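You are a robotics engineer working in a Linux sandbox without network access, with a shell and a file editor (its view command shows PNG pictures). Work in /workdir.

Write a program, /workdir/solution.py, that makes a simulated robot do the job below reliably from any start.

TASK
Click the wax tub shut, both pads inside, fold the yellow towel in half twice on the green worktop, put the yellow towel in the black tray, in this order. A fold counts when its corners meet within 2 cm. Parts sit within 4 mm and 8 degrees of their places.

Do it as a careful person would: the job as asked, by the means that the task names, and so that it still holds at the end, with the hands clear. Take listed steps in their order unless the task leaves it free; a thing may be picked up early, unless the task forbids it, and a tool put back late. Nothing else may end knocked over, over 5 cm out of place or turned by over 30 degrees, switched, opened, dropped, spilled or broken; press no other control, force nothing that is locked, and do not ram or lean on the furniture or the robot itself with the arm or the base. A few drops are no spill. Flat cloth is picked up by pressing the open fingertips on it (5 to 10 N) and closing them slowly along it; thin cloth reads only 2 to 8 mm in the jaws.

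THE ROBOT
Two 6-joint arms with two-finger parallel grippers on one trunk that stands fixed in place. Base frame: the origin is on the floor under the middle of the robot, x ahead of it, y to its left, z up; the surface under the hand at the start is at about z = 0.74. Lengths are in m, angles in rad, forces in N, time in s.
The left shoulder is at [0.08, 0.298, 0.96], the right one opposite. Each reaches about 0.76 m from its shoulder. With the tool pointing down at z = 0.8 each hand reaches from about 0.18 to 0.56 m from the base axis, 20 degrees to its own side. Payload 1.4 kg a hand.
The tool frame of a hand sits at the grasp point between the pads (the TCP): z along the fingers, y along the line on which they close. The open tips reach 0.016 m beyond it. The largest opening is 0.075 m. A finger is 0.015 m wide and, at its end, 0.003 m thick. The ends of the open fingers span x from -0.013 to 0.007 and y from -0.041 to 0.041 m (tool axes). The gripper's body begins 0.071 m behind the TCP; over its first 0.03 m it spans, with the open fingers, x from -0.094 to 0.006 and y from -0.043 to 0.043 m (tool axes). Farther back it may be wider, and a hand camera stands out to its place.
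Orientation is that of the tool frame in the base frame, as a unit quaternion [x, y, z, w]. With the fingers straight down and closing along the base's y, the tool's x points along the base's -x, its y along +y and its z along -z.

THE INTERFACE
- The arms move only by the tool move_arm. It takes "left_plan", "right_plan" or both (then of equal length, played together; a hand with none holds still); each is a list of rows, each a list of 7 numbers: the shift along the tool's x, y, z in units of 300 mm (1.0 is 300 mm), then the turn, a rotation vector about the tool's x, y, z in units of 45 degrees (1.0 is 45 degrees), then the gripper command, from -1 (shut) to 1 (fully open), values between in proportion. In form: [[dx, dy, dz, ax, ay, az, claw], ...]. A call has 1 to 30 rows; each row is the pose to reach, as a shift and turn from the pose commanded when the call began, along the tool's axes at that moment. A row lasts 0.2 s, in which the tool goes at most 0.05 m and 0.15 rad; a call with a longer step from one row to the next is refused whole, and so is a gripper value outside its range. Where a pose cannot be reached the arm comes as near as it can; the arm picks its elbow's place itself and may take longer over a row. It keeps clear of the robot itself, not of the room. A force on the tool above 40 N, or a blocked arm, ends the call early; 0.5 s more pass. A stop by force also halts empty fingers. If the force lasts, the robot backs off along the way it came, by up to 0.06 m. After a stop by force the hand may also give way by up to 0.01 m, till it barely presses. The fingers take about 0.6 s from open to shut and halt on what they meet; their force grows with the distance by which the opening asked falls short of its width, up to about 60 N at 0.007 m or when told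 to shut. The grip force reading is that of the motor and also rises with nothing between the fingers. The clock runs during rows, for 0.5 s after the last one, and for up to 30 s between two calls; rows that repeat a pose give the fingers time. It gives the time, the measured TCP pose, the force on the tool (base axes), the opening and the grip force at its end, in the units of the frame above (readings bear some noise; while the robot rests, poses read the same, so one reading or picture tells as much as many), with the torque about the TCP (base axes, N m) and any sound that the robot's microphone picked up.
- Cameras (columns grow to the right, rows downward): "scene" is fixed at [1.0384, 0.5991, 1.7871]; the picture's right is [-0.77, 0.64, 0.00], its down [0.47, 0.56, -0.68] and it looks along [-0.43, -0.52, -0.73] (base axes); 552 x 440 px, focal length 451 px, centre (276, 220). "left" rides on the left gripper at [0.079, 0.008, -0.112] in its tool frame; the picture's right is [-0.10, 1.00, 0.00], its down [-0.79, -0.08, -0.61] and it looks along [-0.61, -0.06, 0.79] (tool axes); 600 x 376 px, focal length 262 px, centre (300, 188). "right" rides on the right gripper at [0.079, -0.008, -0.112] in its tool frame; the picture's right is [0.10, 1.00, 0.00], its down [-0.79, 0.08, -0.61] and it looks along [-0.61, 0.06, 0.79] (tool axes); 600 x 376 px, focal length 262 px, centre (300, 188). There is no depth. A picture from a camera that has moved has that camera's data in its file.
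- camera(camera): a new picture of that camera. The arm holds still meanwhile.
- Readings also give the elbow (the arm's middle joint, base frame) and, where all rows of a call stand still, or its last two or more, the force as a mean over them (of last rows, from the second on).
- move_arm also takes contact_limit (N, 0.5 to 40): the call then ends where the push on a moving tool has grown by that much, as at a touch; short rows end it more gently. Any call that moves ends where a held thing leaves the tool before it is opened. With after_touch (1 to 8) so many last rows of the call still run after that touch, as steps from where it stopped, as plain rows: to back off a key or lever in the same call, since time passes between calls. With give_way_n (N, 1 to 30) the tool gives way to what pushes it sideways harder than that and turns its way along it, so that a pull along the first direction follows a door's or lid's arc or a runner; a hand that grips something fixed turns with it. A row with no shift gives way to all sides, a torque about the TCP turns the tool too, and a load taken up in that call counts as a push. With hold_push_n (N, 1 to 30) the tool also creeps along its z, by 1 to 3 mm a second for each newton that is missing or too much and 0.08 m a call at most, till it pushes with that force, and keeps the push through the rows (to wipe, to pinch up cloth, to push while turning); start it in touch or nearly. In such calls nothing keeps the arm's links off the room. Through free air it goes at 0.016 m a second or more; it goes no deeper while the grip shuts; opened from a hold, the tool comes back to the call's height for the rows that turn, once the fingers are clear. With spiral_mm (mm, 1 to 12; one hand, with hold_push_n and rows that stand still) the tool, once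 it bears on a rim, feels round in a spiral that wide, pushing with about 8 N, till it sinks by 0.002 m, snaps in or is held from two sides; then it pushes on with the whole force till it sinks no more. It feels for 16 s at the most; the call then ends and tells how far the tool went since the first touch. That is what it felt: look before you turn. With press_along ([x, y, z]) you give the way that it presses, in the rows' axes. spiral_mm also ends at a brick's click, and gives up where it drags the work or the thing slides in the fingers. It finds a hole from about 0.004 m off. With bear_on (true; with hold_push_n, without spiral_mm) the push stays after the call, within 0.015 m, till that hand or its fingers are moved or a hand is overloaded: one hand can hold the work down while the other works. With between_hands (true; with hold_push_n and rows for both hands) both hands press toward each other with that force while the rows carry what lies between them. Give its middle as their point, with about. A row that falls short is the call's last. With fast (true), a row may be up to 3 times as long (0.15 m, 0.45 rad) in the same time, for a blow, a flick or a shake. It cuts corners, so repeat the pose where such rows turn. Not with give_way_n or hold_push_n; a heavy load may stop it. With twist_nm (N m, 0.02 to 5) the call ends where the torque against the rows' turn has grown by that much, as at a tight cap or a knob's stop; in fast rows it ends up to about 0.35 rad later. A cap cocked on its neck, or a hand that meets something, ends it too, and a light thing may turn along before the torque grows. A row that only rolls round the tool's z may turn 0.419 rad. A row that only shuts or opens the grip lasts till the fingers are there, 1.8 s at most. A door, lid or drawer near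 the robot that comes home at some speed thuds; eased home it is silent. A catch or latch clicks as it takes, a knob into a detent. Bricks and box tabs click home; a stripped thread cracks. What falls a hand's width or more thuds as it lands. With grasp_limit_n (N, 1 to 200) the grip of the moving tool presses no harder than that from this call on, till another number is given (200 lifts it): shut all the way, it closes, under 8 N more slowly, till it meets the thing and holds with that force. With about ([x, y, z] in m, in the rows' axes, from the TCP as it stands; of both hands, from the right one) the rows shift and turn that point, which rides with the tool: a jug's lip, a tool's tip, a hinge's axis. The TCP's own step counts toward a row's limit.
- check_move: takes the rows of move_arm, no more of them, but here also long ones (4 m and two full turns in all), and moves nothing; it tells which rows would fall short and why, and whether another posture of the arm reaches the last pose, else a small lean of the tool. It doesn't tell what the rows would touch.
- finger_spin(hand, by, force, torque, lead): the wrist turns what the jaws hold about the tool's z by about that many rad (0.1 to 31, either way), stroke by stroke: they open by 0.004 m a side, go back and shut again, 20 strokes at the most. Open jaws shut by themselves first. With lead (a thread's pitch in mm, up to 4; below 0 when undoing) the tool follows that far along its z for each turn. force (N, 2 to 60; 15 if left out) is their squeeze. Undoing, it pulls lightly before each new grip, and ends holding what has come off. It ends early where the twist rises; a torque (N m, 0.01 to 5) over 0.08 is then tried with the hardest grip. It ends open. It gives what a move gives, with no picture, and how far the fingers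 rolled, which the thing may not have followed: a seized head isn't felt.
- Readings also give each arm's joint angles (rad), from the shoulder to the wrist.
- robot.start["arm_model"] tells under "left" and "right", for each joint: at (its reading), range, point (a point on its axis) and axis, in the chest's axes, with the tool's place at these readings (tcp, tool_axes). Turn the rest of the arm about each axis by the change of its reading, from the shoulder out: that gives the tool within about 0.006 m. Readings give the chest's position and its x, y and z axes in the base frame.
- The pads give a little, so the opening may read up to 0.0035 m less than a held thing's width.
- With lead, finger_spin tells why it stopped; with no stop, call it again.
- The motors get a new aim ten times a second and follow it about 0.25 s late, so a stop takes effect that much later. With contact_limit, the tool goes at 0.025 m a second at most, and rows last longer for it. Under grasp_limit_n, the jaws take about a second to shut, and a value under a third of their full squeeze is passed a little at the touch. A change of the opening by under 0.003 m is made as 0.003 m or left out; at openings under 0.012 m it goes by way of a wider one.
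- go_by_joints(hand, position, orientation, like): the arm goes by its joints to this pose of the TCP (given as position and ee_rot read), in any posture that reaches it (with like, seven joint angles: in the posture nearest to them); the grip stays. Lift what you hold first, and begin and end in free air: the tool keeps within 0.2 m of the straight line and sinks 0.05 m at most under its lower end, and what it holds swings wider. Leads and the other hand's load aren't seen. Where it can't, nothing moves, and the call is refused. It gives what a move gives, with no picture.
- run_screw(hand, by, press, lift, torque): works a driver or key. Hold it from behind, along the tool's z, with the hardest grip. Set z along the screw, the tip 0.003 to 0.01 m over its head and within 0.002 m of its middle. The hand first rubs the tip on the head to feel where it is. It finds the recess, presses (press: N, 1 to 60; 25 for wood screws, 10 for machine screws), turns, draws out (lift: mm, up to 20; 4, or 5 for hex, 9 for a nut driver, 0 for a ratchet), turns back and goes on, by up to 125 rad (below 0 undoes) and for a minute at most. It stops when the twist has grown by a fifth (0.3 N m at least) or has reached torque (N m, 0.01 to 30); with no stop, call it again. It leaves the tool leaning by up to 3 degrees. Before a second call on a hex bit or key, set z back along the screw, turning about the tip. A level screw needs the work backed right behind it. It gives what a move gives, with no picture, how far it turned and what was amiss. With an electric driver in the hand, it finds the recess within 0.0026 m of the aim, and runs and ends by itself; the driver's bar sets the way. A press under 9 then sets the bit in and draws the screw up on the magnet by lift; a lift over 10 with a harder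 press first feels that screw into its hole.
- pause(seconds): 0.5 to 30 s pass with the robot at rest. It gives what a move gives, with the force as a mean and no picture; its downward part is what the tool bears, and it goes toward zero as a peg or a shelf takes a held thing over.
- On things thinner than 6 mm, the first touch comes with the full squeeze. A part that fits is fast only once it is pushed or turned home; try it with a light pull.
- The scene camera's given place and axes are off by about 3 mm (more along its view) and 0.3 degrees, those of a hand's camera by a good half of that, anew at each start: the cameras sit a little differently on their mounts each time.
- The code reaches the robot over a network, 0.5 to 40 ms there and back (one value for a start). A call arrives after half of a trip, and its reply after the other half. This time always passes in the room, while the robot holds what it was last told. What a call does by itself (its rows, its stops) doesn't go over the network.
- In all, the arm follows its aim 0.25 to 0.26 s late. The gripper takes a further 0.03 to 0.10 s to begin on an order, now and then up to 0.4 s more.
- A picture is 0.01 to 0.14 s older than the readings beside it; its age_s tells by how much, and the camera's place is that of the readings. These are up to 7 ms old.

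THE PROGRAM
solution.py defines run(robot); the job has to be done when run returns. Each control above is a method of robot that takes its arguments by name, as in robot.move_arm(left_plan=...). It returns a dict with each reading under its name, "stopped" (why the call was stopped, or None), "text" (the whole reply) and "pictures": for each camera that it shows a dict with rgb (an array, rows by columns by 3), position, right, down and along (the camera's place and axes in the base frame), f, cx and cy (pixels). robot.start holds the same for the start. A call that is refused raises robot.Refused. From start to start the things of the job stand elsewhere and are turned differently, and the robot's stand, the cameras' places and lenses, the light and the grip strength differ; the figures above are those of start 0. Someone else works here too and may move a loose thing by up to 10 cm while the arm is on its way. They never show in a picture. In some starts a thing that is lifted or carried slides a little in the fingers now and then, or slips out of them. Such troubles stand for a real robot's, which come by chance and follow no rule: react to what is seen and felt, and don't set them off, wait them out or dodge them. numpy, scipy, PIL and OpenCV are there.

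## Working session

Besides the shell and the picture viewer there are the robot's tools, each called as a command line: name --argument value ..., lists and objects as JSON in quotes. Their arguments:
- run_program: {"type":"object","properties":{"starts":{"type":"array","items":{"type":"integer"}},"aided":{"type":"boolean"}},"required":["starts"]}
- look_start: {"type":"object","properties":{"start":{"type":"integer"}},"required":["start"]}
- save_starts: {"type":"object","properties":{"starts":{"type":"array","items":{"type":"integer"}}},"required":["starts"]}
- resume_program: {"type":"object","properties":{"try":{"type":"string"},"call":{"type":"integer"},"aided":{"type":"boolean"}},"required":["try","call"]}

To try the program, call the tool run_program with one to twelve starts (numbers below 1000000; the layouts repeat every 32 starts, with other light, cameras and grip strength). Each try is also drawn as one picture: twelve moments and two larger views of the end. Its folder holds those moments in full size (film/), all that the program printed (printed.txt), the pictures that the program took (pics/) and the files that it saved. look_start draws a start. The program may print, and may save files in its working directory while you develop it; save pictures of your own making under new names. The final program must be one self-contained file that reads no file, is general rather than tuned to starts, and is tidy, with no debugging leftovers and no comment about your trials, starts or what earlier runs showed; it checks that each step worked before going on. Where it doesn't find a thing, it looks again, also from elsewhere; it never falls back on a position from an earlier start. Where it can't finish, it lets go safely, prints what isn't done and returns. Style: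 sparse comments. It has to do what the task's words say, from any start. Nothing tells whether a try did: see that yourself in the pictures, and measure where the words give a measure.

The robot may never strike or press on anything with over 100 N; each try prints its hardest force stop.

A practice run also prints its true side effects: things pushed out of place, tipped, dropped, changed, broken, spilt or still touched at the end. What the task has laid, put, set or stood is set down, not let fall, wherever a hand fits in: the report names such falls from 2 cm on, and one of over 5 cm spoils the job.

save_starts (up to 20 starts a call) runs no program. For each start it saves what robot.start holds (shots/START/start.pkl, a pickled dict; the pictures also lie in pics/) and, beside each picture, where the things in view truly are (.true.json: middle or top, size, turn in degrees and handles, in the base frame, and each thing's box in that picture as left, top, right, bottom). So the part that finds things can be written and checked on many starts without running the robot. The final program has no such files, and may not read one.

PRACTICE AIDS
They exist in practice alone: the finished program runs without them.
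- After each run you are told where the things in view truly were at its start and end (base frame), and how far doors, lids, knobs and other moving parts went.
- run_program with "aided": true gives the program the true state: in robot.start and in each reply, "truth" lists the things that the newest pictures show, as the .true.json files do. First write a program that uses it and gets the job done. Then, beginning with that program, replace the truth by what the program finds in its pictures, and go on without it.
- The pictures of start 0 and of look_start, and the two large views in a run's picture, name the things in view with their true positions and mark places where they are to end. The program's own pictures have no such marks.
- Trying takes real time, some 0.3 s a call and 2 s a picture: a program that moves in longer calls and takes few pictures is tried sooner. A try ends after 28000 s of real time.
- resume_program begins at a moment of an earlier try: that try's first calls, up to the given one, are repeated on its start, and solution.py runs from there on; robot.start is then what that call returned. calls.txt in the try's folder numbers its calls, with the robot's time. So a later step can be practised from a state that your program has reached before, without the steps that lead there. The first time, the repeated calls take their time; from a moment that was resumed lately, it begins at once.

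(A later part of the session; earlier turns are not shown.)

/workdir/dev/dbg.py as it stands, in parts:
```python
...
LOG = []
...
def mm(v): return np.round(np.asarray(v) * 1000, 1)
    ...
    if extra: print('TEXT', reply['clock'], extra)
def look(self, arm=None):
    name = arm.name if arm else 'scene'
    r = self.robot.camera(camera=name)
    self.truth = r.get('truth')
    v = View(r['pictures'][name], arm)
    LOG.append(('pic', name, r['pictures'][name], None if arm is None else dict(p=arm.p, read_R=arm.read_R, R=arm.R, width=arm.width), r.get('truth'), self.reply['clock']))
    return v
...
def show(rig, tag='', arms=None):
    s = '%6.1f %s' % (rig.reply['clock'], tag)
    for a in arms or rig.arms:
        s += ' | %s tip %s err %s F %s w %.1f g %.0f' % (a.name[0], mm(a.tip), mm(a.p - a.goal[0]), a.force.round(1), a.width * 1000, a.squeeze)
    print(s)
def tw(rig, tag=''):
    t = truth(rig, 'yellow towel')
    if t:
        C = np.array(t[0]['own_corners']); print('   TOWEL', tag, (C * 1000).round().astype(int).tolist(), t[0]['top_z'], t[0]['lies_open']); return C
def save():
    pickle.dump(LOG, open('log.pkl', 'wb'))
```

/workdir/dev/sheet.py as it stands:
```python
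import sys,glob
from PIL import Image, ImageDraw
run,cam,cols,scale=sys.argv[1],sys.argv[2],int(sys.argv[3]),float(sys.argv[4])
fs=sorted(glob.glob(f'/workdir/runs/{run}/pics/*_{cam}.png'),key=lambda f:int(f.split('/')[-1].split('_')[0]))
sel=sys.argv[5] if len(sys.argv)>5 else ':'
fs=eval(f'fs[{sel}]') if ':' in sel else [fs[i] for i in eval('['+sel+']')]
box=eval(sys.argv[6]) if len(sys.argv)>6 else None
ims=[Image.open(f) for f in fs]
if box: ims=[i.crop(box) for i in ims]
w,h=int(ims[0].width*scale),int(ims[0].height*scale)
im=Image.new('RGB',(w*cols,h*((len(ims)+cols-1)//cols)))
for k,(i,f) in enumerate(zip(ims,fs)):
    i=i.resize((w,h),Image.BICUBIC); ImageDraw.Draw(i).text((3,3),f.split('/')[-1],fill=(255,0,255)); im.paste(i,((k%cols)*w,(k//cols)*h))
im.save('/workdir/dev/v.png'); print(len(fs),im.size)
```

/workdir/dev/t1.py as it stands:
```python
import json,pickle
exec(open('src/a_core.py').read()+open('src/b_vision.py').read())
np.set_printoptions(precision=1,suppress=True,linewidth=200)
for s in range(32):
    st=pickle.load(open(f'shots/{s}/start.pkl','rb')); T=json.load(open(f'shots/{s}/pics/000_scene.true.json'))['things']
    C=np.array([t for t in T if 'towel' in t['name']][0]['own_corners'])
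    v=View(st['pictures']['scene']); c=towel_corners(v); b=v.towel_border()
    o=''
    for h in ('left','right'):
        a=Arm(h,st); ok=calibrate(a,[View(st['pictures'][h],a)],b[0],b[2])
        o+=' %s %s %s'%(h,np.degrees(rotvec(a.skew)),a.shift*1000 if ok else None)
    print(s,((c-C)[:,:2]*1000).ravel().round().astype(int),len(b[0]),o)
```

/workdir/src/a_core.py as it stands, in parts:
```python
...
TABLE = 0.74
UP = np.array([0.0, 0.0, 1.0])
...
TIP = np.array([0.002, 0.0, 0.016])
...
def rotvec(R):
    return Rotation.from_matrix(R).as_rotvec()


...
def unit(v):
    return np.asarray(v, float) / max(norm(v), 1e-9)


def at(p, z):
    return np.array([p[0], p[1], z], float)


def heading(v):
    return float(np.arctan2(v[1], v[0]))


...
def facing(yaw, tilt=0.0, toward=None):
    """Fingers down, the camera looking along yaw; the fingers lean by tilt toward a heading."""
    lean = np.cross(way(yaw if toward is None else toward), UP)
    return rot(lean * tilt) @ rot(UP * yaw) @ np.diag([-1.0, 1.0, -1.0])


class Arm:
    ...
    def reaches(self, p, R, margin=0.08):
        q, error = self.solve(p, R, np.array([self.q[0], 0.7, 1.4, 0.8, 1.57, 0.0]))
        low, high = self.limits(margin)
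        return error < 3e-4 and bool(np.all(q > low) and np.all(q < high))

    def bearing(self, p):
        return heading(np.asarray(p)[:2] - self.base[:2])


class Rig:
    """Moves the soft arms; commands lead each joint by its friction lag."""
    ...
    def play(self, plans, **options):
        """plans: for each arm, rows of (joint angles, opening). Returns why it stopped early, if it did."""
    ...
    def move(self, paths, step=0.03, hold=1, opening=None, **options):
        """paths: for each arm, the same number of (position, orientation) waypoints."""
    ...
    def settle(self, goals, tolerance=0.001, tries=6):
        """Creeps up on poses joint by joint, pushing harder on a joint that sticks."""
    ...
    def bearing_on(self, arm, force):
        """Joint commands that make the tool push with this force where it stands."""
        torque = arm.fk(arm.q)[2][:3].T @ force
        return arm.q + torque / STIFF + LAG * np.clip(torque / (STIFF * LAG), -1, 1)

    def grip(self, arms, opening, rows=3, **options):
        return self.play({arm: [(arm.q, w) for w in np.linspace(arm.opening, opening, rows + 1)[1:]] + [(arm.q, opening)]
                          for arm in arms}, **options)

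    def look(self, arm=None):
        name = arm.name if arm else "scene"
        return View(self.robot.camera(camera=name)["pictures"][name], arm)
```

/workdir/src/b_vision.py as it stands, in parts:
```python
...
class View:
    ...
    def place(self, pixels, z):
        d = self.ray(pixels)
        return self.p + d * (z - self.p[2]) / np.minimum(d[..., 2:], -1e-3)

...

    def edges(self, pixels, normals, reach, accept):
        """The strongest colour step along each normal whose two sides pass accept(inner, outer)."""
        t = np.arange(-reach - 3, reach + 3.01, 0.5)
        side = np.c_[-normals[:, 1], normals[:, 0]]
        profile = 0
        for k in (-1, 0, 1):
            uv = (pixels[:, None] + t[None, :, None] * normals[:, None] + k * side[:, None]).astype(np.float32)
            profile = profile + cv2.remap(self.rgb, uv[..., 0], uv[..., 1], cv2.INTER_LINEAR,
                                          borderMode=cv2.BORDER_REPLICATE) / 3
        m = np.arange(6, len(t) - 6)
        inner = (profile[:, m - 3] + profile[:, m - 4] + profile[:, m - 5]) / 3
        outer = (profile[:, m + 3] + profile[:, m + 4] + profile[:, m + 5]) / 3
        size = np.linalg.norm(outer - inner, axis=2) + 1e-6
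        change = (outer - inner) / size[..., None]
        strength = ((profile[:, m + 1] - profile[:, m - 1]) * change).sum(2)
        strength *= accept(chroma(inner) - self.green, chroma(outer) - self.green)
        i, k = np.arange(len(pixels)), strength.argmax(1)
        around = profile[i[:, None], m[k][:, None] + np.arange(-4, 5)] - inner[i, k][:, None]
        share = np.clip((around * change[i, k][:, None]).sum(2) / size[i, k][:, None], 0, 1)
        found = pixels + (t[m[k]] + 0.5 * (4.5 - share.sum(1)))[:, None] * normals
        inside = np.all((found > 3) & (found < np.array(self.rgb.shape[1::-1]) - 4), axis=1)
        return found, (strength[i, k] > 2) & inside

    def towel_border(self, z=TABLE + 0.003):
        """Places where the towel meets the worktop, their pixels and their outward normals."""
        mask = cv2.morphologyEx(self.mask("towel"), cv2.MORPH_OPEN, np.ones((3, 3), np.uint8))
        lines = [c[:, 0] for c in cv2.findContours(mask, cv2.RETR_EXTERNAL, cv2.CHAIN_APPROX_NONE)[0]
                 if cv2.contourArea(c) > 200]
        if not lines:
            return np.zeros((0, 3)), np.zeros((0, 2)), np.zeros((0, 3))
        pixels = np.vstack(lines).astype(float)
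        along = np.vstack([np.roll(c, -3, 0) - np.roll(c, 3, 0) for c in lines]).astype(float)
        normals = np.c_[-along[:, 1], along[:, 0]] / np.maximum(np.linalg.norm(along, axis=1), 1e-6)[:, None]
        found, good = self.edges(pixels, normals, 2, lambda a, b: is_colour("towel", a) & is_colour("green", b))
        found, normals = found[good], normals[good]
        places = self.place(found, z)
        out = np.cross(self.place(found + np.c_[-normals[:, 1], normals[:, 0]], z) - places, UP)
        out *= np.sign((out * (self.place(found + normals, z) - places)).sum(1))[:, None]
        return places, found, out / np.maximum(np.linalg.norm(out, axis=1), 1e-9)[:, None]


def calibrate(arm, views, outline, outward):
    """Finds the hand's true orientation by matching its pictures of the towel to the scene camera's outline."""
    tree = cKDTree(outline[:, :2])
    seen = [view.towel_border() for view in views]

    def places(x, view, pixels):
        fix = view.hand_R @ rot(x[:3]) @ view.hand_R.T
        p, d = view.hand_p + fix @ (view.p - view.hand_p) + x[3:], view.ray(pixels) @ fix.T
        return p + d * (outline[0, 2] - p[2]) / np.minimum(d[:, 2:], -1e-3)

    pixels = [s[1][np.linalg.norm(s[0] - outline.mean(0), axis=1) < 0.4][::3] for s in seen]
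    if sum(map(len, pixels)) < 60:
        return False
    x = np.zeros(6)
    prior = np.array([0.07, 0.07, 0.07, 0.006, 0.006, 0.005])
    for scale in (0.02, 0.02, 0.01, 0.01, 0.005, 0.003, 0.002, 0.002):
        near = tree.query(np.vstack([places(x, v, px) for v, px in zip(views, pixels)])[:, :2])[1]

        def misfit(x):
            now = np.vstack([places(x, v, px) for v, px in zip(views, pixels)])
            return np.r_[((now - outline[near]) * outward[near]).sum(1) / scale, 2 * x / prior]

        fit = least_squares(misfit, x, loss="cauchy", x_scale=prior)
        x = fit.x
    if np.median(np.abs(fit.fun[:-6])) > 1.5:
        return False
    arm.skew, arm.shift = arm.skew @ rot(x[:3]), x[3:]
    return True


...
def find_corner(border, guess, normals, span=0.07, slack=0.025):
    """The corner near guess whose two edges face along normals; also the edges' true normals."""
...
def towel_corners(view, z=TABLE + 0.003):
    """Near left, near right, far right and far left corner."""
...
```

```bash
cd /workdir; python3 - <<'E'
s=open('src/b_vision.py').read()
s=s.replace('''        mask = cv2.morphologyEx(self.mask("towel"), cv2.MORPH_OPEN, np.ones((3, 3), np.uint8))
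        lines = [c[:, 0] for c in cv2.findContours(mask, cv2.RETR_EXTERNAL, cv2.CHAIN_APPROX_NONE)[0]
                 if cv2.contourArea(c) > 200]
''','''        lines = [c[:, 0] for c in cv2.findContours(self.towel_mask(), cv2.RETR_EXTERNAL, cv2.CHAIN_APPROX_NONE)[0]]
''')
s=s.replace('''    def edges(self''','''    def towel_mask(self):
        """Yellow patches within the arms' range; wood is redder and darker."""
        mask = cv2.morphologyEx(self.mask("towel"), cv2.MORPH_OPEN, np.ones((3, 3), np.uint8))
        count, labels, stats, middles = cv2.connectedComponentsWithStats(mask)
        keep = np.zeros(count, np.uint8)
        for i in range(1, count):
            if stats[i, cv2.CC_STAT_AREA] > 200:
                x, y, _ = self.place(middles[i], TABLE)
                r, b, light = np.median(self.tone[labels == i], 0)
                keep[i] = 0.1 < x < 0.8 and abs(y) < 0.65 and b < -0.27 and light > -0.25 and r < 0.58
        return keep[labels]

    def edges(self''')
open('src/b_vision.py','w').write(s)
E
python3 dev/t1.py
```

```text
0 [2 4 2 7 3 4 3 6] 340  left [ 2.7 -2.2  1.4] [0.3 4.2 0.1] right [0.7 0.3 0.4] [ 1.2  4.1 -8.6]
1 [-2  0 -4  0  0 -1  2  0] 508  left [-0.4 -0.4  1.8] [-3.5 -0.1  4.1] right [ 3.9 -1.4 -3.3] [-1.5 -7.  -7.4]
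2 [11 -4  9  1  9 -2 12 -2] 515  left [-1.4  3.1 -1.6] [10.8 -2.3  0.5] right [-0.6  0.7 -0.7] [11.6  0.8 -7.9]
3 [ 0  4 -1  4  2  2  3  5] 468  left [-3.2  1.3  0.9] [ 0.9 14.4  0. ] right [ 3.8  1.5 -3. ] [ 2.8 -2.4 -4.8]
4 [-12   4 -12   5  -8   4  -8   5] 376  left [-1.2 -3.4  5.8] [-0.5  3.7 -9.6] right [-0.7 -1.2 -2.3] [-14.7   9.    0.2]
5 [-7  3 -6  4 -3  3 -3  6] 283  left [ 3.1  0.1 -0.9] [-6.3  3.2  1.1] right [ 0.3 -0.2 -3.5] [-7.4  4.2 -6.3]
6 [-7  0 -6  2 -6  0 -5  2] 392  left [-3.1 -2.7  3.4] [-10.    5.4  -1.6] right [ 3.6  0.9 -1.2] [-1.9 -6.5 -3. ]
7 [-13  11  -9  -1  -6  -3  -6   1] 373  left [ 1.1  3.5 -1.1] [-0.3 -7.8  0.3] right [-0.1 -2.1 -1. ] [-9.   0.6 -0.7]
8 [ -8   3 -10   0  -5  -1  -2   2] 469  left [ 0.4 -0.1 -2.8] [-0.2 -0.   0. ] right [ 2.1 -1.4 -0.2] [-10.5  -1.3   0.3]
9 [-4 -7 -2 -4 -1 -4 -2 -4] 543  left [ 0.3  3.4 -1.1] [-1.7 -6.5 -4.4] right [-3.2 -0.3  0.2] [-8.7  3.4 -5.9]
10 [13 -6 14 -5 14 -7 12 -5] 323  left [-0.3  1.9  0.6] [14.5 -2.  -2.5] right [ 2.2  2.4 -2.3] [ 16.9 -10.9  -1.9]
11 [12  4 12  6 10  4 11  4] 539  left [-1.8 -0.8 -1. ] [11.6  6.2 -4.5] right [-0.5 -1.  -2.3] [10.6 12.2 -4.6]
12 [-12  -1  -9   1  -6   2  -9   3] 541  left [ 1.2 -0.3 -2.5] [-17.6  -4.   -1.2] right [-0.8  0.9  1.2] [-14.1   0.5  -3.6]
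13 [-6 -5 -6 -5 -2 -4 -1 -4] 413  left [ 0.9 -0.2 -2.3] [-4.9 -6.5  1.7] right [ 4.8  1.1 -4.3] [  4.4 -20.8  -6.5]
14 [ 3 -5  2 -4  3 -4  5 -5] 363  left [-0.1 -2.1  1.9] [-0.4 -6.8  0.6] right [ 0.1 -0.2  1.7] [ 4.6 -5.1 -7.9]
15 [ 1 -9  1 -6  3 -5  2 -7] 547  left [-1.1 -0.1 -2.8] [ 0.5 -9.  -1.8] right [3.2 1.4 0.5] [  3.1 -11.8  -5.6]
16 [ 1  1 -1  4  2  1  4  2] 489  left [-1.9 -3.7 -0.6] [-1.6  4.6 -0.9] right [-0.9 -3.6 -1.4] [-4.3 12.  -5. ]
17 [ 8  4  9  6  9  4 10  5] 457  left [ 0.3  0.6 -0.2] [ 7.9  8.  -0.2] right [0.8 1.4 4.8] [10.3  2.4 -1.7]
18 [ 9  0 10  3 10  3 11  3] 462  left [-1.9  1.6 -1.3] [ 8.5  5.1 -1.1] right [ 0.5 -1.4 -0.3] [ 9.5  4.8 -2. ]
19 [11  3  9  5  8  1  9  2] 337  left [0.2 0.9 4.3] [11.7  4.6 -4.3] right [-0.6 -0.4  1.9] [ 9.3  8.2 -0.3]
20 [-9  0 -8  4 -7  5 -7  4] 388  left [ 0.6  0.2 -0.3] [-10.4   0.6   0.7] right [ 0.1 -2.4 -1.6] [-9.6  4.4 -7.4]
21 [-4 13 -5 12 -2 10  1 12] 435  left [ 0.1 -1.2  0.2] [-3.9 12.7 -0.1] right [-1.4 -3.7  2.6] [-7.8 22.1 -3.7]
22 [-6 -6 -4 -6 -3 -3 -4 -2] 471  left [-0.6 -2.2  4.5] [-12.5  -5.2   1.7] right [ 0.3 -1.2 -0.9] [-7.6 -7.4 -0.1]
23 [-7  1 -6  1 -2  2 -3  4] 496  left [-3.  -4.7  0.6] [-8.4  3.  -1.5] right [ 3.4  3.  -0.6] [ -4.  -15.4  -2.1]
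24 [-8 -5 -8 -5 -4 -5 -4 -4] 520  left [-2.8  7.6 -0.4] [-1.8 -4.8  7.8] right [-1.4 -3.4 -2.1] [-12.9   2.3  -5.3]
25 [ 1 -1  1 -2  3 -3  3  0] 344  left [ 1.2 -0.5 -0.9] [ 0.2 -2.6  0.4] right [1.2 1.  1.1] [ 2.7 -3.6 -7.3]
26 [ 1 -2  1  0  4  0  4  1] 379  left [ 2.7 -0.4  3.3] [  8.3 -12.3   0.4] right [-1.  -1.3  1.1] [-0.4  2.8 -4.6]
27 [ 6 -1  1  1  4 -2 10 -2] 469  left [-2.  -3.  -2.5] [ 0.8  0.  10. ] right [-1.7  2.7 -1.1] [ 0.6 -7.3 -0.3]
28 [-18   1 -19   2 -12   2 -10   3] 332  left [ 0.4 -4.6 -1.7] [-20.7  -1.9   6.6] right [0.3 1.8 0. ] [-21.3  -3.9  -4.4]
29 [4 3 4 3 6 3 6 5] 523  left [ 0.2  0.8 -0.2] [ 4.3  3.9 -2. ] right [2.  1.5 1.3] [ 9.3 -5.2 -6.3]
30 [7 1 4 4 4 2 6 1] 403  left [0.2 3.3 1.1] [ 9.1 -1.6 -3.3] right [-0.5 -0.8  4.4] [ 2.9  7.6 -3.2]
31 [5 4 6 9 5 7 5 6] 402  left [-1.4 -1.4 -1.7] [ 0.5  3.6 -1.8] right [ 1.1 -0.9 -2.9] [ 5.7  1.6 -8.3]
```

```bash
cd /workdir; sed -i 's/prior = np.array(\[0.07, 0.07, 0.07, 0.006, 0.006, 0.005\])/prior = np.array([0.06, 0.06, 0.06, 0.012, 0.012, 0.005])/' src/b_vision.py
cat > dev/c0.py <<'E'

def survey(rig):
    scene = rig.look(); C = towel_corners(scene); b = scene.towel_border(); mid = C.mean(0)
    views = {a: [] for a in rig.arms}
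    for k, (dx, z, tilt) in enumerate(((-0.12, 0.98, -0.15), (-0.16, 0.93, 0.0))):
        goals = {}
        for a, side in ((rig.left, 1), (rig.right, -1)):
            p = at(mid + [dx, side * 0.17, 0], z); R = facing(-side * 0.35, tilt)
            while not a.reaches(p, R): p = p + 0.02 * unit(at(a.base - p, 0))
            goals[a] = [(p, R)]
        rig.move(goals, step=0.04, hold=2, opening=0.0)
        for a in rig.arms: views[a].append(rig.look(a))
    for a in rig.arms:
        ok = calibrate(a, views[a], b[0], b[2]); print(a.name, ok, np.degrees(rotvec(a.skew)), mm(a.shift))
    return C

def tool_at(tip, R): return (tip - R @ TIP, R)

def press(rig, arms, force, opening=None, rows=3):
    return rig.play({a: [(rig.bearing_on(a, -force * UP), a.opening if opening is None else opening)] * rows for a in arms})

def shots(rig, tag, scene=True):
    show(rig, tag)
    for a in rig.arms: rig.look(a)
    if scene: rig.look()
    return tw(rig)
E
cat > dev/e4.py <<'E'
PAR = {'left': dict(w=0.04, outer=-0.006, side=0.015, f=7), 'right': dict(w=0.04, outer=0.006, side=0.015, f=7)}
def run(robot):
    rig = Rig(robot); L, Rr = rig.arms
    C = survey(rig)
    left = unit(at(C[0] + C[3] - C[1] - C[2], 0)); ahead = np.cross(left, UP); yaw = heading(ahead)
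    S = {L: 1, Rr: -1}; cor = {L: C[0] - L.shift, Rr: C[1] - Rr.shift}
    R = {a: facing(yaw - S[a] * np.pi / 2) for a in S}
    def spot(a):
        P = PAR[a.name]; return cor[a] + ahead * (P['outer'] + P['w'] / 2) - left * S[a] * P['side']
    for z in (0.06, 0.02):
        rig.move({a: [tool_at(at(spot(a), TABLE + z), R[a])] for a in S}, opening=0.04); show(rig, 'move')
        rig.settle({a: a.goal for a in S}); show(rig, 'settled')
        for a in S:
            f = find_corner(rig.look(a).towel_border(), cor[a], [-ahead, left * S[a]]); print(a.name, mm(cor[a]), f)
            if f: cor[a] = f[0]
    rig.move({a: [tool_at(at(spot(a), TABLE + 0.01), R[a])] for a in S}, step=0.01); show(rig, 'move')
    rig.settle({a: a.goal for a in S}); show(rig, 'settled')
    rig.move({a: [tool_at(at(spot(a), TABLE - 0.002), R[a])] for a in S}, step=0.005); show(rig, 'down')
    press(rig, S, 7); shots(rig, 'pressed', False)
    for w in (0.03, 0.02, 0.01, 0.0):
        rig.play({a: [(rig.bearing_on(a, -7 * UP), x) for x in np.linspace(a.opening, w, 4)[1:]] for a in S}); shots(rig, 'closing', False)
    rig.grip(S, 0.0); show(rig, 'shut')
    start = {a: a.tip for a in S}
    def both(dx, z, dy=0.0, tilt=0.0, step=0.02):
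        rig.move({a: [tool_at(at(start[a] + ahead * dx + left * S[a] * dy, TABLE + z), facing(yaw - S[a] * np.pi / 2, tilt, yaw))] for a in S}, step=step)
    both(0, 0.05); shots(rig, 'lift')
    back = max(0, C[2:, 0].mean() - 0.51)
    both(-back + 0.09, 0.13, 0.005); T = shots(rig, 'drag')
    far = (T[2:].mean(0) - start[L] / 2 - start[Rr] / 2) @ ahead
    both(far - 0.19, 0.165, 0.005); shots(rig, 'over')
    both(far - 0.09, 0.14, 0.005)
    both(far - 0.03, 0.08, 0.005); shots(rig, 'over')
    both(far - 0.015, 0.025, 0.005); shots(rig, 'down')
    rig.grip(S, 0.03, rows=4); shots(rig, 'open')
    both(far + 0.0, 0.08, 0.01); shots(rig, 'up')
    save()
E
cat > mk.sh <<'E'
#!/bin/sh
cd /workdir; cat src/a_core.py src/b_vision.py dev/dbg.py "$@" > solution.py; python3 -m py_compile solution.py; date
E
chmod +x mk.sh; ./mk.sh dev/c0.py dev/e4.py
```

```text
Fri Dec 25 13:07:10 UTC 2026
```

run_program --starts '[2]' --aided true

```text
start 2: the program ran to its end; ended at 60 s after 78 calls; force stops 0; side effects: none; picture: runs/006_start2/film.png
truly, at the start (base frame, m): wax tub middle [0.426, 0.425, 0.772], turned 135.0 degrees; wax pad middle [0.539, 0.415, 0.748], turned 43.0 degrees; wax pad middle [0.638, 0.208, 0.748], turned -52.0 degrees; tub lid middle [0.418, 0.275, 0.747], turned 55.0 degrees; yellow towel middle [0.516, -0.048, 0.744], its own corners [[0.322, 0.102, 0.744], [0.357, -0.24, 0.743], [0.712, -0.206, 0.745], [0.673, 0.147, 0.744]], 98% lying open; green worktop top [0.602, -0.05, 0.74], turned -90.0 degrees; black tray top [0.46, -0.4, 0.744], turned -90.0 degrees
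truly, at the end (base frame, m): wax tub middle [0.426, 0.425, 0.772], turned 135.0 degrees; wax pad middle [0.539, 0.415, 0.748], turned 43.0 degrees; wax pad middle [0.638, 0.208, 0.748], turned -52.0 degrees; tub lid middle [0.418, 0.275, 0.747], turned 55.0 degrees; yellow towel middle [0.462, -0.064, 0.747], its own corners [[0.542, 0.124, 0.746], [0.518, -0.217, 0.761], [0.538, -0.24, 0.745], [0.52, 0.117, 0.743]], 52% lying open; green worktop top [0.602, -0.05, 0.74], turned -90.0 degrees; black tray top [0.46, -0.4, 0.744], turned -90.0 degrees; black tray middle [0.46, -0.4, 0.76], turned -90.0 degrees
  73.  742.5] err [0. 0. 0.] F [0.7 0.1 9.9] w 9.0 g 2 | r tip [ 375.  -222.7  744.8] err [0. 0. 0.] F [ 1.   1.6 13.2] w 9.0 g 2
   TOWEL  [[339, 104, 744], [364, -238, 743], [694, -213, 745], [668, 145, 743]] 0.756 0.96
  44.5 closing | l tip [338.4  72.5 740.5] err [-1.1 -0.4 -2. ] F [ 1.4 -1.4 10.6] w 7.3 g 6 | r tip [ 374.4 -222.3  743.6] err [-0.6  0.3 -1.2] F [ 0.5  0.7 11.1] w 4.0 g 50
   TOWEL  [[341, 105, 744], [362, -235, 743], [692, -214, 745], [666, 144, 743]] 0.756 0.95
  45.9 shut | l tip [339.7  72.9 742.6] err [0.1 0.  0.1] F [-0.5  0.   5. ] w 7.1 g 5 | r tip [ 375.8 -222.5  745. ] err [0.7 0.2 0.2] F [-0.4  0.6  5.3] w 4.0 g 50
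  47.2 lift | l tip [342.   71.1 790.4] err [ 2.2 -1.6  0.4] F [ 0.3  0.4 -2.1] w 4.2 g 49 | r tip [ 376.9 -222.3  791. ] err [0.9 0.1 1. ] F [ 0.9  0.2 -1.4] w 4.0 g 50
   TOWEL  [[342, 101, 790], [370, -233, 775], [688, -217, 745], [662, 141, 744]] 0.803 0.94
  49.5 drag | l tip [235.3  67.  867.5] err [-1.8 -0.6 -2.5] F [ 2.  -2.  -0.8] w 4.2 g 48 | r tip [ 273.1 -237.6  871.4] err [-1.3 -0.1  1.4] F [2.7 1.4 0.8] w 4.0 g 49
   TOWEL  [[240, 100, 867], [266, -247, 856], [538, -240, 745], [520, 117, 744]] 0.881 0.8
  51.3 over | l tip [323.   76.5 902.6] err [ 2.   0.4 -2.4] F [-2.9  2.3 -1.1] w 4.2 g 49 | r tip [ 357.9 -230.1  902.2] err [-0.1 -0.7 -2.8] F [-3.2  0.6 -1.4] w 4.0 g 50
   TOWEL  [[323, 105, 904], [350, -239, 887], [538, -240, 745], [520, 117, 744]] 0.916 0.58
  55.0 over | l tip [482.1  91.7 816.3] err [ 1.8 -0.2 -3.7] F [-5.6  2.9 -1.1] w 4.2 g 49 | r tip [ 515.3 -213.2  815.6] err [-2.   0.3 -4.4] F [-5.4 -1.2 -1. ] w 4.0 g 50
   TOWEL  [[479, 116, 818], [507, -223, 801], [538, -240, 745], [520, 117, 744]] 0.83 0.46
  56.4 down | l tip [496.3  91.7 760.1] err [ 1.1 -1.7 -4.9] F [-5.5  2.8  0.2] w 4.2 g 48 | r tip [ 530.7 -210.7  761.7] err [-1.5  1.3 -3.3] F [-5.2 -1.   0.7] w 4.0 g 50
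   TOWEL  [[493, 117, 762], [518, -221, 754], [538, -240, 743], [520, 117, 744]] 0.774 0.46
  58.6 open | l tip [496.2  90.1 760.3] err [ 1.  -3.2 -4.7] F [-2.2  1.   0.5] w 30.2 g 0 | r tip [ 530.5 -210.2  762. ] err [-1.7  1.8 -3. ] F [-0.3  0.1  0. ] w 30.0 g 0
   TOWEL  [[483, 117, 767], [519, -225, 756], [538, -240, 745], [520, 117, 744]] 0.774 0.47
  60.2 up | l tip [510.3  99.9 817.4] err [ 0.7  0.1 -2.6] F [-5.9  2.7  0. ] w 30.2 g 0 | r tip [ 546.9 -216.6  816.5] err [-0.7 -1.1 -3.5] F [-6.6 -0.8 -1.4] w 30.0 g 0
   TOWEL  [[542, 124, 746], [518, -217, 761], [538, -240, 745], [520, 117, 743]] 0.773 0.52
```

```bash
cd /workdir; cut -c1-220 runs/006_start2/printed.txt | head -24;  python3 dev/sheet.py 006_start2 left 4 1.1 5:17 '(100,20,500,320)'; cp dev/v.png dev/v2.png; python3 dev/sheet.py 006_start2 right 4 1.1 5:17 '(100,20,500,320)'; python3 -c "
from PIL import Image
a=Image.open('dev/v2.png');b=Image.open('dev/v.png');c=Image.new('RGB',(a.width,a.height*2));c.paste(a,(0,0));c.paste(b,(0,a.height));c.save('dev/v.png')"
```

```text
left True [ 0.2486  1.3671 -1.7565] [ 11.6  13.3 -24.6]
right True [-2.8999 -2.3442 -0.9779] [ 10.5  -5.2 -19.2]
   6.9 move | l tip [334.3  74.8 797.3] err [-2.7  3.4 -2.7] F [0.4 0.4 1.3] w 39.9 g 0 | r tip [ 374.4 -218.5  795.6] err [-4.9 -1.7 -4.4] F [ 1.8 -0.8  1.9] w 39.9 g 0
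  12.4 settled | l tip [337.4  72.6 799.8] err [ 0.3  1.3 -0.2] F [ 0.8  0.2 -0.6] w 39.9 g 0 | r tip [ 380.6 -217.   801. ] err [ 1.  -0.2  1. ] F [ 2.1 -0.1  0.5] w 39.9 g 0
left [321.7  84.8 767.6] (array([0.3193, 0.0824, 0.743 ]), [array([-0.9975, -0.0703,  0.    ]), array([-0.0083,  1.    ,  0.    ])])
right [ 355.2 -234.3  762.2] (array([ 0.3513, -0.2388,  0.743 ]), [array([-0.9938, -0.1112,  0.    ]), array([ 0.1515, -0.9885,  0.    ])])
  13.7 move | l tip [329.1  75.4 755.8] err [-5.4  6.4 -4.2] F [1.  0.4 1.1] w 39.9 g 0 | r tip [ 369.6 -222.9  757.2] err [-5.7 -1.5 -2.8] F [0.  1.1 1.8] w 39.9 g 0
  19.2 settled | l tip [335.   68.4 760.1] err [ 0.2 -0.4  0.1] F [0.5 0.  0. ] w 39.9 g 0 | r tip [ 374.7 -220.7  759.8] err [-0.9  0.6 -0.2] F [0.  0.3 0. ] w 39.9 g 0
left [319.3  82.4 743. ] (array([0.3177, 0.0834, 0.743 ]), [array([-0.9977, -0.0676,  0.    ]), array([-0.0085,  1.    ,  0.    ])])
right [ 351.3 -238.8  743. ] (array([ 0.3531, -0.2403,  0.743 ]), [array([-0.9941, -0.1082,  0.    ]), array([ 0.1486, -0.9889,  0.    ])])
  20.4 move | l tip [330.5  72.5 746.6] err [-2.4  2.5 -3.4] F [ 0.1 -0.1  0.9] w 39.9 g 0 | r tip [ 371.6 -224.1  746. ] err [-5.6 -1.1 -4. ] F [-0.5  0.9  1.8] w 39.9 g 0
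  25.9 settled | l tip [333.3  70.9 749.7] err [ 0.2  1.  -0.3] F [0.5 0.3 0.9] w 39.9 g 0 | r tip [ 379.5 -221.5  751.2] err [1.9 1.3 1.2] F [-3.1 -1.1  1.1] w 39.9 g 0
  27.2 down | l tip [331.6  70.4 742.1] err [-1.4  0.5  4.1] F [-0.1  0.6  5.3] w 39.9 g 0 | r tip [ 376.9 -222.8  744.1] err [-0.6 -0.   6.1] F [-1.8  1.7  8.8] w 39.9 g 0
  28.4 pressed | l tip [330.2  70.1 741.3] err [-2.8  0.2  3.3] F [ 0.1 -0.3  8.6] w 39.9 g 1 | r tip [ 376.2 -221.6  743.8] err [-1.3  1.1  5.8] F [-0.   0.6 10.4] w 39.9 g 0
   TOWEL  [[321, 102, 745], [357, -240, 741], [712, -206, 745], [673, 147, 744]] 0.757 0.98
  29.9 closing | l tip [332.8  71.1 740.9] err [-0.4  1.1  2.9] F [ 0.3 -0.1  9.3] w 29.4 g 1 | r tip [ 372.8 -221.7  743.3] err [-4.5  1.   5.3] F [ 0.   0.4 11.3] w 29.2 g 0
   TOWEL  [[325, 102, 745], [358, -240, 741], [705, -210, 745], [673, 147, 743]] 0.756 0.98
STOP stopped in row 3 (right hand): the held thing left the tool; the commanded pose is now the measured one
  36.4 closing | l tip [337.5  72.4 742.4] err [0. 0. 0.] F [ 0.7 -0.1 10. ] w 18.7 g 0 | r tip [ 373.6 -222.3  744.7] err [0. 0. 0.] F [ 0.1  0.6 13.4] w 19.7 g 2
   TOWEL  [[332, 103, 744], [364, -240, 742], [700, -211, 745], [671, 146, 743]] 0.756 0.97
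STOP stopped in row 3 (right hand): the held thing left the tool; the commanded pose is now the measured one
  38.3 closing | l tip [339.5  73.  742.5] err [0. 0. 0.] F [0.7 0.1 9.9] w 9.0 g 2 | r tip [ 375.  -222.7  744.8] err [0. 0. 0.] F [ 1.   1.6 13.2] w 9.0 g 2
   TOWEL  [[339, 104, 744], [364, -238, 743], [694, -213, 745], [668, 145, 743]] 0.756 0.96
  44.5 closing | l tip [338.4  72.5 740.5] err [-1.1 -0.4 -2. ] F [ 1.4 -1.4 10.6] w 7.3 g 6 | r tip [ 374.4 -222.3  743.6] err [-0.6  0.3 -1.2] F [ 0.5  0.7 11.1] w 4.0 g 50
12 (1760, 990)
12 (1760, 990)
```

View /workdir/dev/v.png

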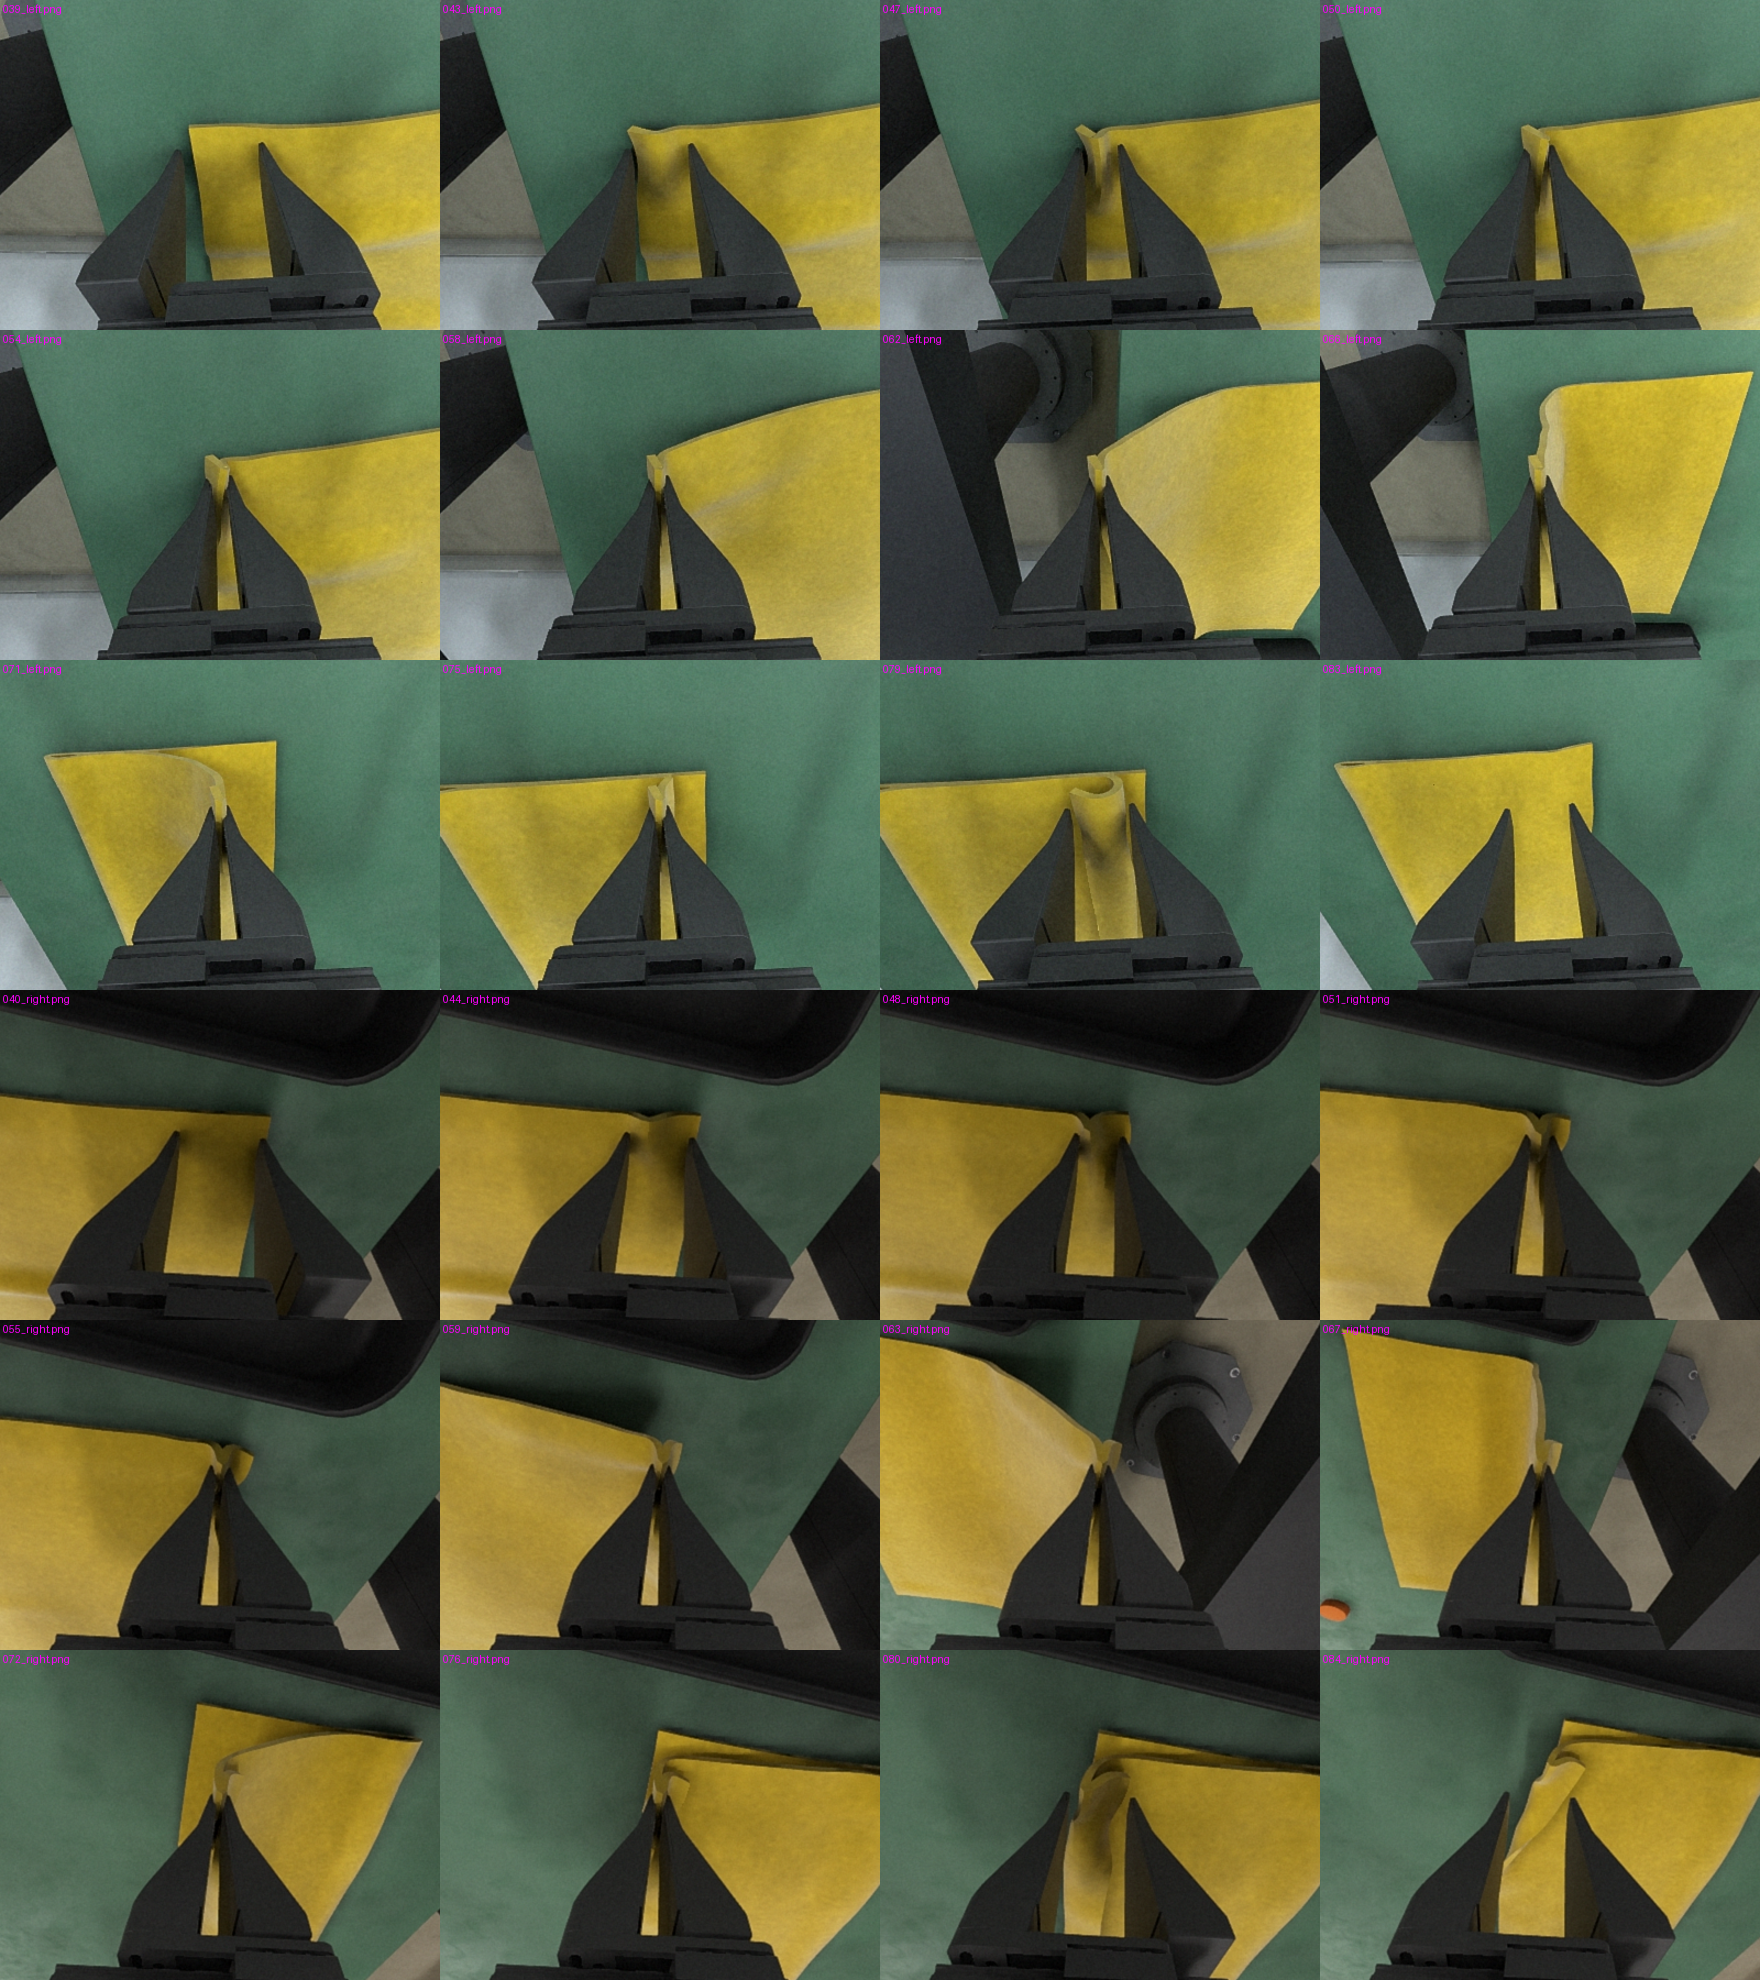

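```bash
cd /workdir; python3 - <<'E'
s=open('dev/dbg.py').read()
s=s.replace("def look(self","""_play = Rig.play
def play(self, plans, **o):
    q0 = {a.name: a.q for a in plans}
    r = _play(self, plans, **o)
    LOG.append(('play', {a.name: dict(q0=q0[a.name], cmd=np.array([x[0] for x in p]), q=a.q, force=a.force) for a, p in plans.items()}, r))
    return r
Rig.play = play
def look(self""",1)
open('dev/dbg.py','w').write(s)
E
cat > dev/e5.py <<'E'
def run(robot):
    rig = Rig(robot); rng = np.random.default_rng(int(abs(robot.start['left_position'][0])*1e4))
    rig.look(); C = np.array([t for t in robot.start['truth'] if 'towel' in t['name']][0]['own_corners']); mid = C.mean(0)
    for k in range(22):
        goals = {}
        for a, s in ((rig.left, 1), (rig.right, -1)):
            while True:
                p = np.array([rng.uniform(0.25, 0.58), s * rng.uniform(0.14, 0.34) + mid[1] * 0.5, rng.uniform(0.85, 0.93)])
                yaw = heading(mid - p) + rng.uniform(-.4, .4) if k % 2 else -s * rng.uniform(-0.2, 1.7)
                R = facing(yaw, rng.uniform(-0.15, 0.4), a.bearing(p))
                if a.reaches(p, R): break
            goals[a] = [(p, R)]
        rig.move(goals, step=0.035, hold=2, opening=0.0)
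        for a in rig.arms: rig.look(a)
        for j in range(2):
            d = rng.normal(size=3) * 0.004
            rig.move({a: [(a.goal[0] + d, a.goal[1])] for a in rig.arms}, hold=1)
    save()
E
./mk.sh dev/c0.py dev/e5.py; python3 dev/sheet.py 006_start2 left 2 1 1:3
```

```text
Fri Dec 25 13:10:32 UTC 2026
2 (1200, 376)
```

run_program --starts '[2,9,30]' --aided true

```text
start 2: the program ran to its end; ended at 102 s after 111 calls; force stops 0; side effects: none; picture: runs/007_start2/film.png
truly, at the start (base frame, m): wax tub middle [0.426, 0.425, 0.772], turned 135.0 degrees; wax pad middle [0.539, 0.415, 0.748], turned 43.0 degrees; wax pad middle [0.638, 0.208, 0.748], turned -52.0 degrees; tub lid middle [0.418, 0.275, 0.747], turned 55.0 degrees; yellow towel middle [0.516, -0.048, 0.744], its own corners [[0.322, 0.102, 0.744], [0.357, -0.24, 0.743], [0.712, -0.206, 0.745], [0.673, 0.147, 0.744]], 98% lying open; green worktop top [0.602, -0.05, 0.74], turned -90.0 degrees; black tray top [0.46, -0.4, 0.744], turned -90.0 degrees
truly, at the end (base frame, m): wax tub middle [0.426, 0.425, 0.772], turned 135.0 degrees; wax pad middle [0.539, 0.415, 0.748], turned 43.0 degrees; wax pad middle [0.638, 0.208, 0.748], turned -52.0 degrees; tub lid middle [0.418, 0.275, 0.747], turned 55.0 degrees; yellow towel middle [0.516, -0.048, 0.744], its own corners [[0.322, 0.102, 0.744], [0.357, -0.24, 0.743], [0.712, -0.206, 0.745], [0.673, 0.147, 0.744]], 98% lying open; green worktop top [0.602, -0.05, 0.74], turned -90.0 degrees; black tray top [0.46, -0.4, 0.744], turned -90.0 degrees; black tray middle [0.46, -0.4, 0.76], turned -90.0 degrees

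start 9: the program ran to its end; ended at 99 s after 111 calls; force stops 0; side effects: none; picture: runs/007_start9/film.png
truly, at the start (base frame, m): wax tub middle [0.337, 0.311, 0.772], turned 58.0 degrees; wax pad middle [0.194, 0.422, 0.748], turned -1.0 degrees; wax pad middle [0.479, 0.297, 0.748], turned -117.0 degrees; tub lid middle [0.306, 0.437, 0.747], turned -92.0 degrees; yellow towel middle [0.501, 0.014, 0.744], its own corners [[0.3, 0.155, 0.744], [0.351, -0.185, 0.743], [0.704, -0.135, 0.745], [0.649, 0.216, 0.744]], 97% lying open; green worktop top [0.502, 0.0, 0.74], turned -90.0 degrees; black tray top [0.36, -0.35, 0.744], turned -90.0 degrees
truly, at the end (base frame, m): wax tub middle [0.337, 0.311, 0.772], turned 58.0 degrees; wax pad middle [0.194, 0.422, 0.748], turned -1.0 degrees; wax pad middle [0.479, 0.297, 0.748], turned -117.0 degrees; tub lid middle [0.306, 0.437, 0.747], turned -92.0 degrees; yellow towel middle [0.501, 0.014, 0.744], its own corners [[0.3, 0.155, 0.744], [0.351, -0.185, 0.743], [0.704, -0.135, 0.745], [0.649, 0.216, 0.744]], 97% lying open; green worktop top [0.502, 0.0, 0.74], turned -90.0 degrees; black tray top [0.36, -0.35, 0.744], turned -90.0 degrees; black tray middle [0.36, -0.35, 0.76], turned -90.0 degrees

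start 30: the program ran to its end; ended at 100 s after 111 calls; force stops 0; side effects: none; picture: runs/007_start30/film.png
truly, at the start (base frame, m): wax tub middle [0.39, 0.443, 0.772], turned 144.0 degrees; wax pad middle [0.443, 0.243, 0.748], turned -154.0 degrees; wax pad middle [0.509, 0.465, 0.748], turned -168.0 degrees; tub lid middle [0.354, 0.268, 0.747], turned 89.0 degrees; yellow towel middle [0.463, 0.004, 0.744], its own corners [[0.264, 0.147, 0.744], [0.31, -0.193, 0.743], [0.664, -0.148, 0.745], [0.614, 0.204, 0.744]], 98% lying open; green worktop top [0.552, 0.0, 0.74], turned -90.0 degrees; black tray top [0.41, -0.35, 0.744], turned -90.0 degrees
truly, at the end (base frame, m): wax tub middle [0.39, 0.443, 0.772], turned 144.0 degrees; wax pad middle [0.443, 0.243, 0.748], turned -154.0 degrees; wax pad middle [0.509, 0.465, 0.748], turned -168.0 degrees; tub lid middle [0.354, 0.268, 0.747], turned 89.0 degrees; yellow towel middle [0.463, 0.004, 0.744], its own corners [[0.264, 0.147, 0.744], [0.31, -0.193, 0.743], [0.664, -0.148, 0.745], [0.614, 0.204, 0.744]], 98% lying open; green worktop top [0.552, 0.0, 0.74], turned -90.0 degrees; black tray top [0.41, -0.35, 0.744], turned -90.0 degrees; black tray middle [0.41, -0.35, 0.76], turned -90.0 degrees
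TEXT 80.2 ["left hand out of reach, approached as far as the arm can: row 1 (row 1: the arm would meet the robot's body; short by 0.016 m and 0.035 rad)"]
TEXT 81.0 ["left hand out of reach, approached as far as the arm can: row 1 (row 1: the arm would meet the robot's body; short by 0.008 m and 0.122 rad)"]
TEXT 82.7 ["left hand out of reach, approached as far as the arm can: row 1 (row 1: the arm would meet the robot's body; short by 0.008 m and 0.017 rad)"]
```

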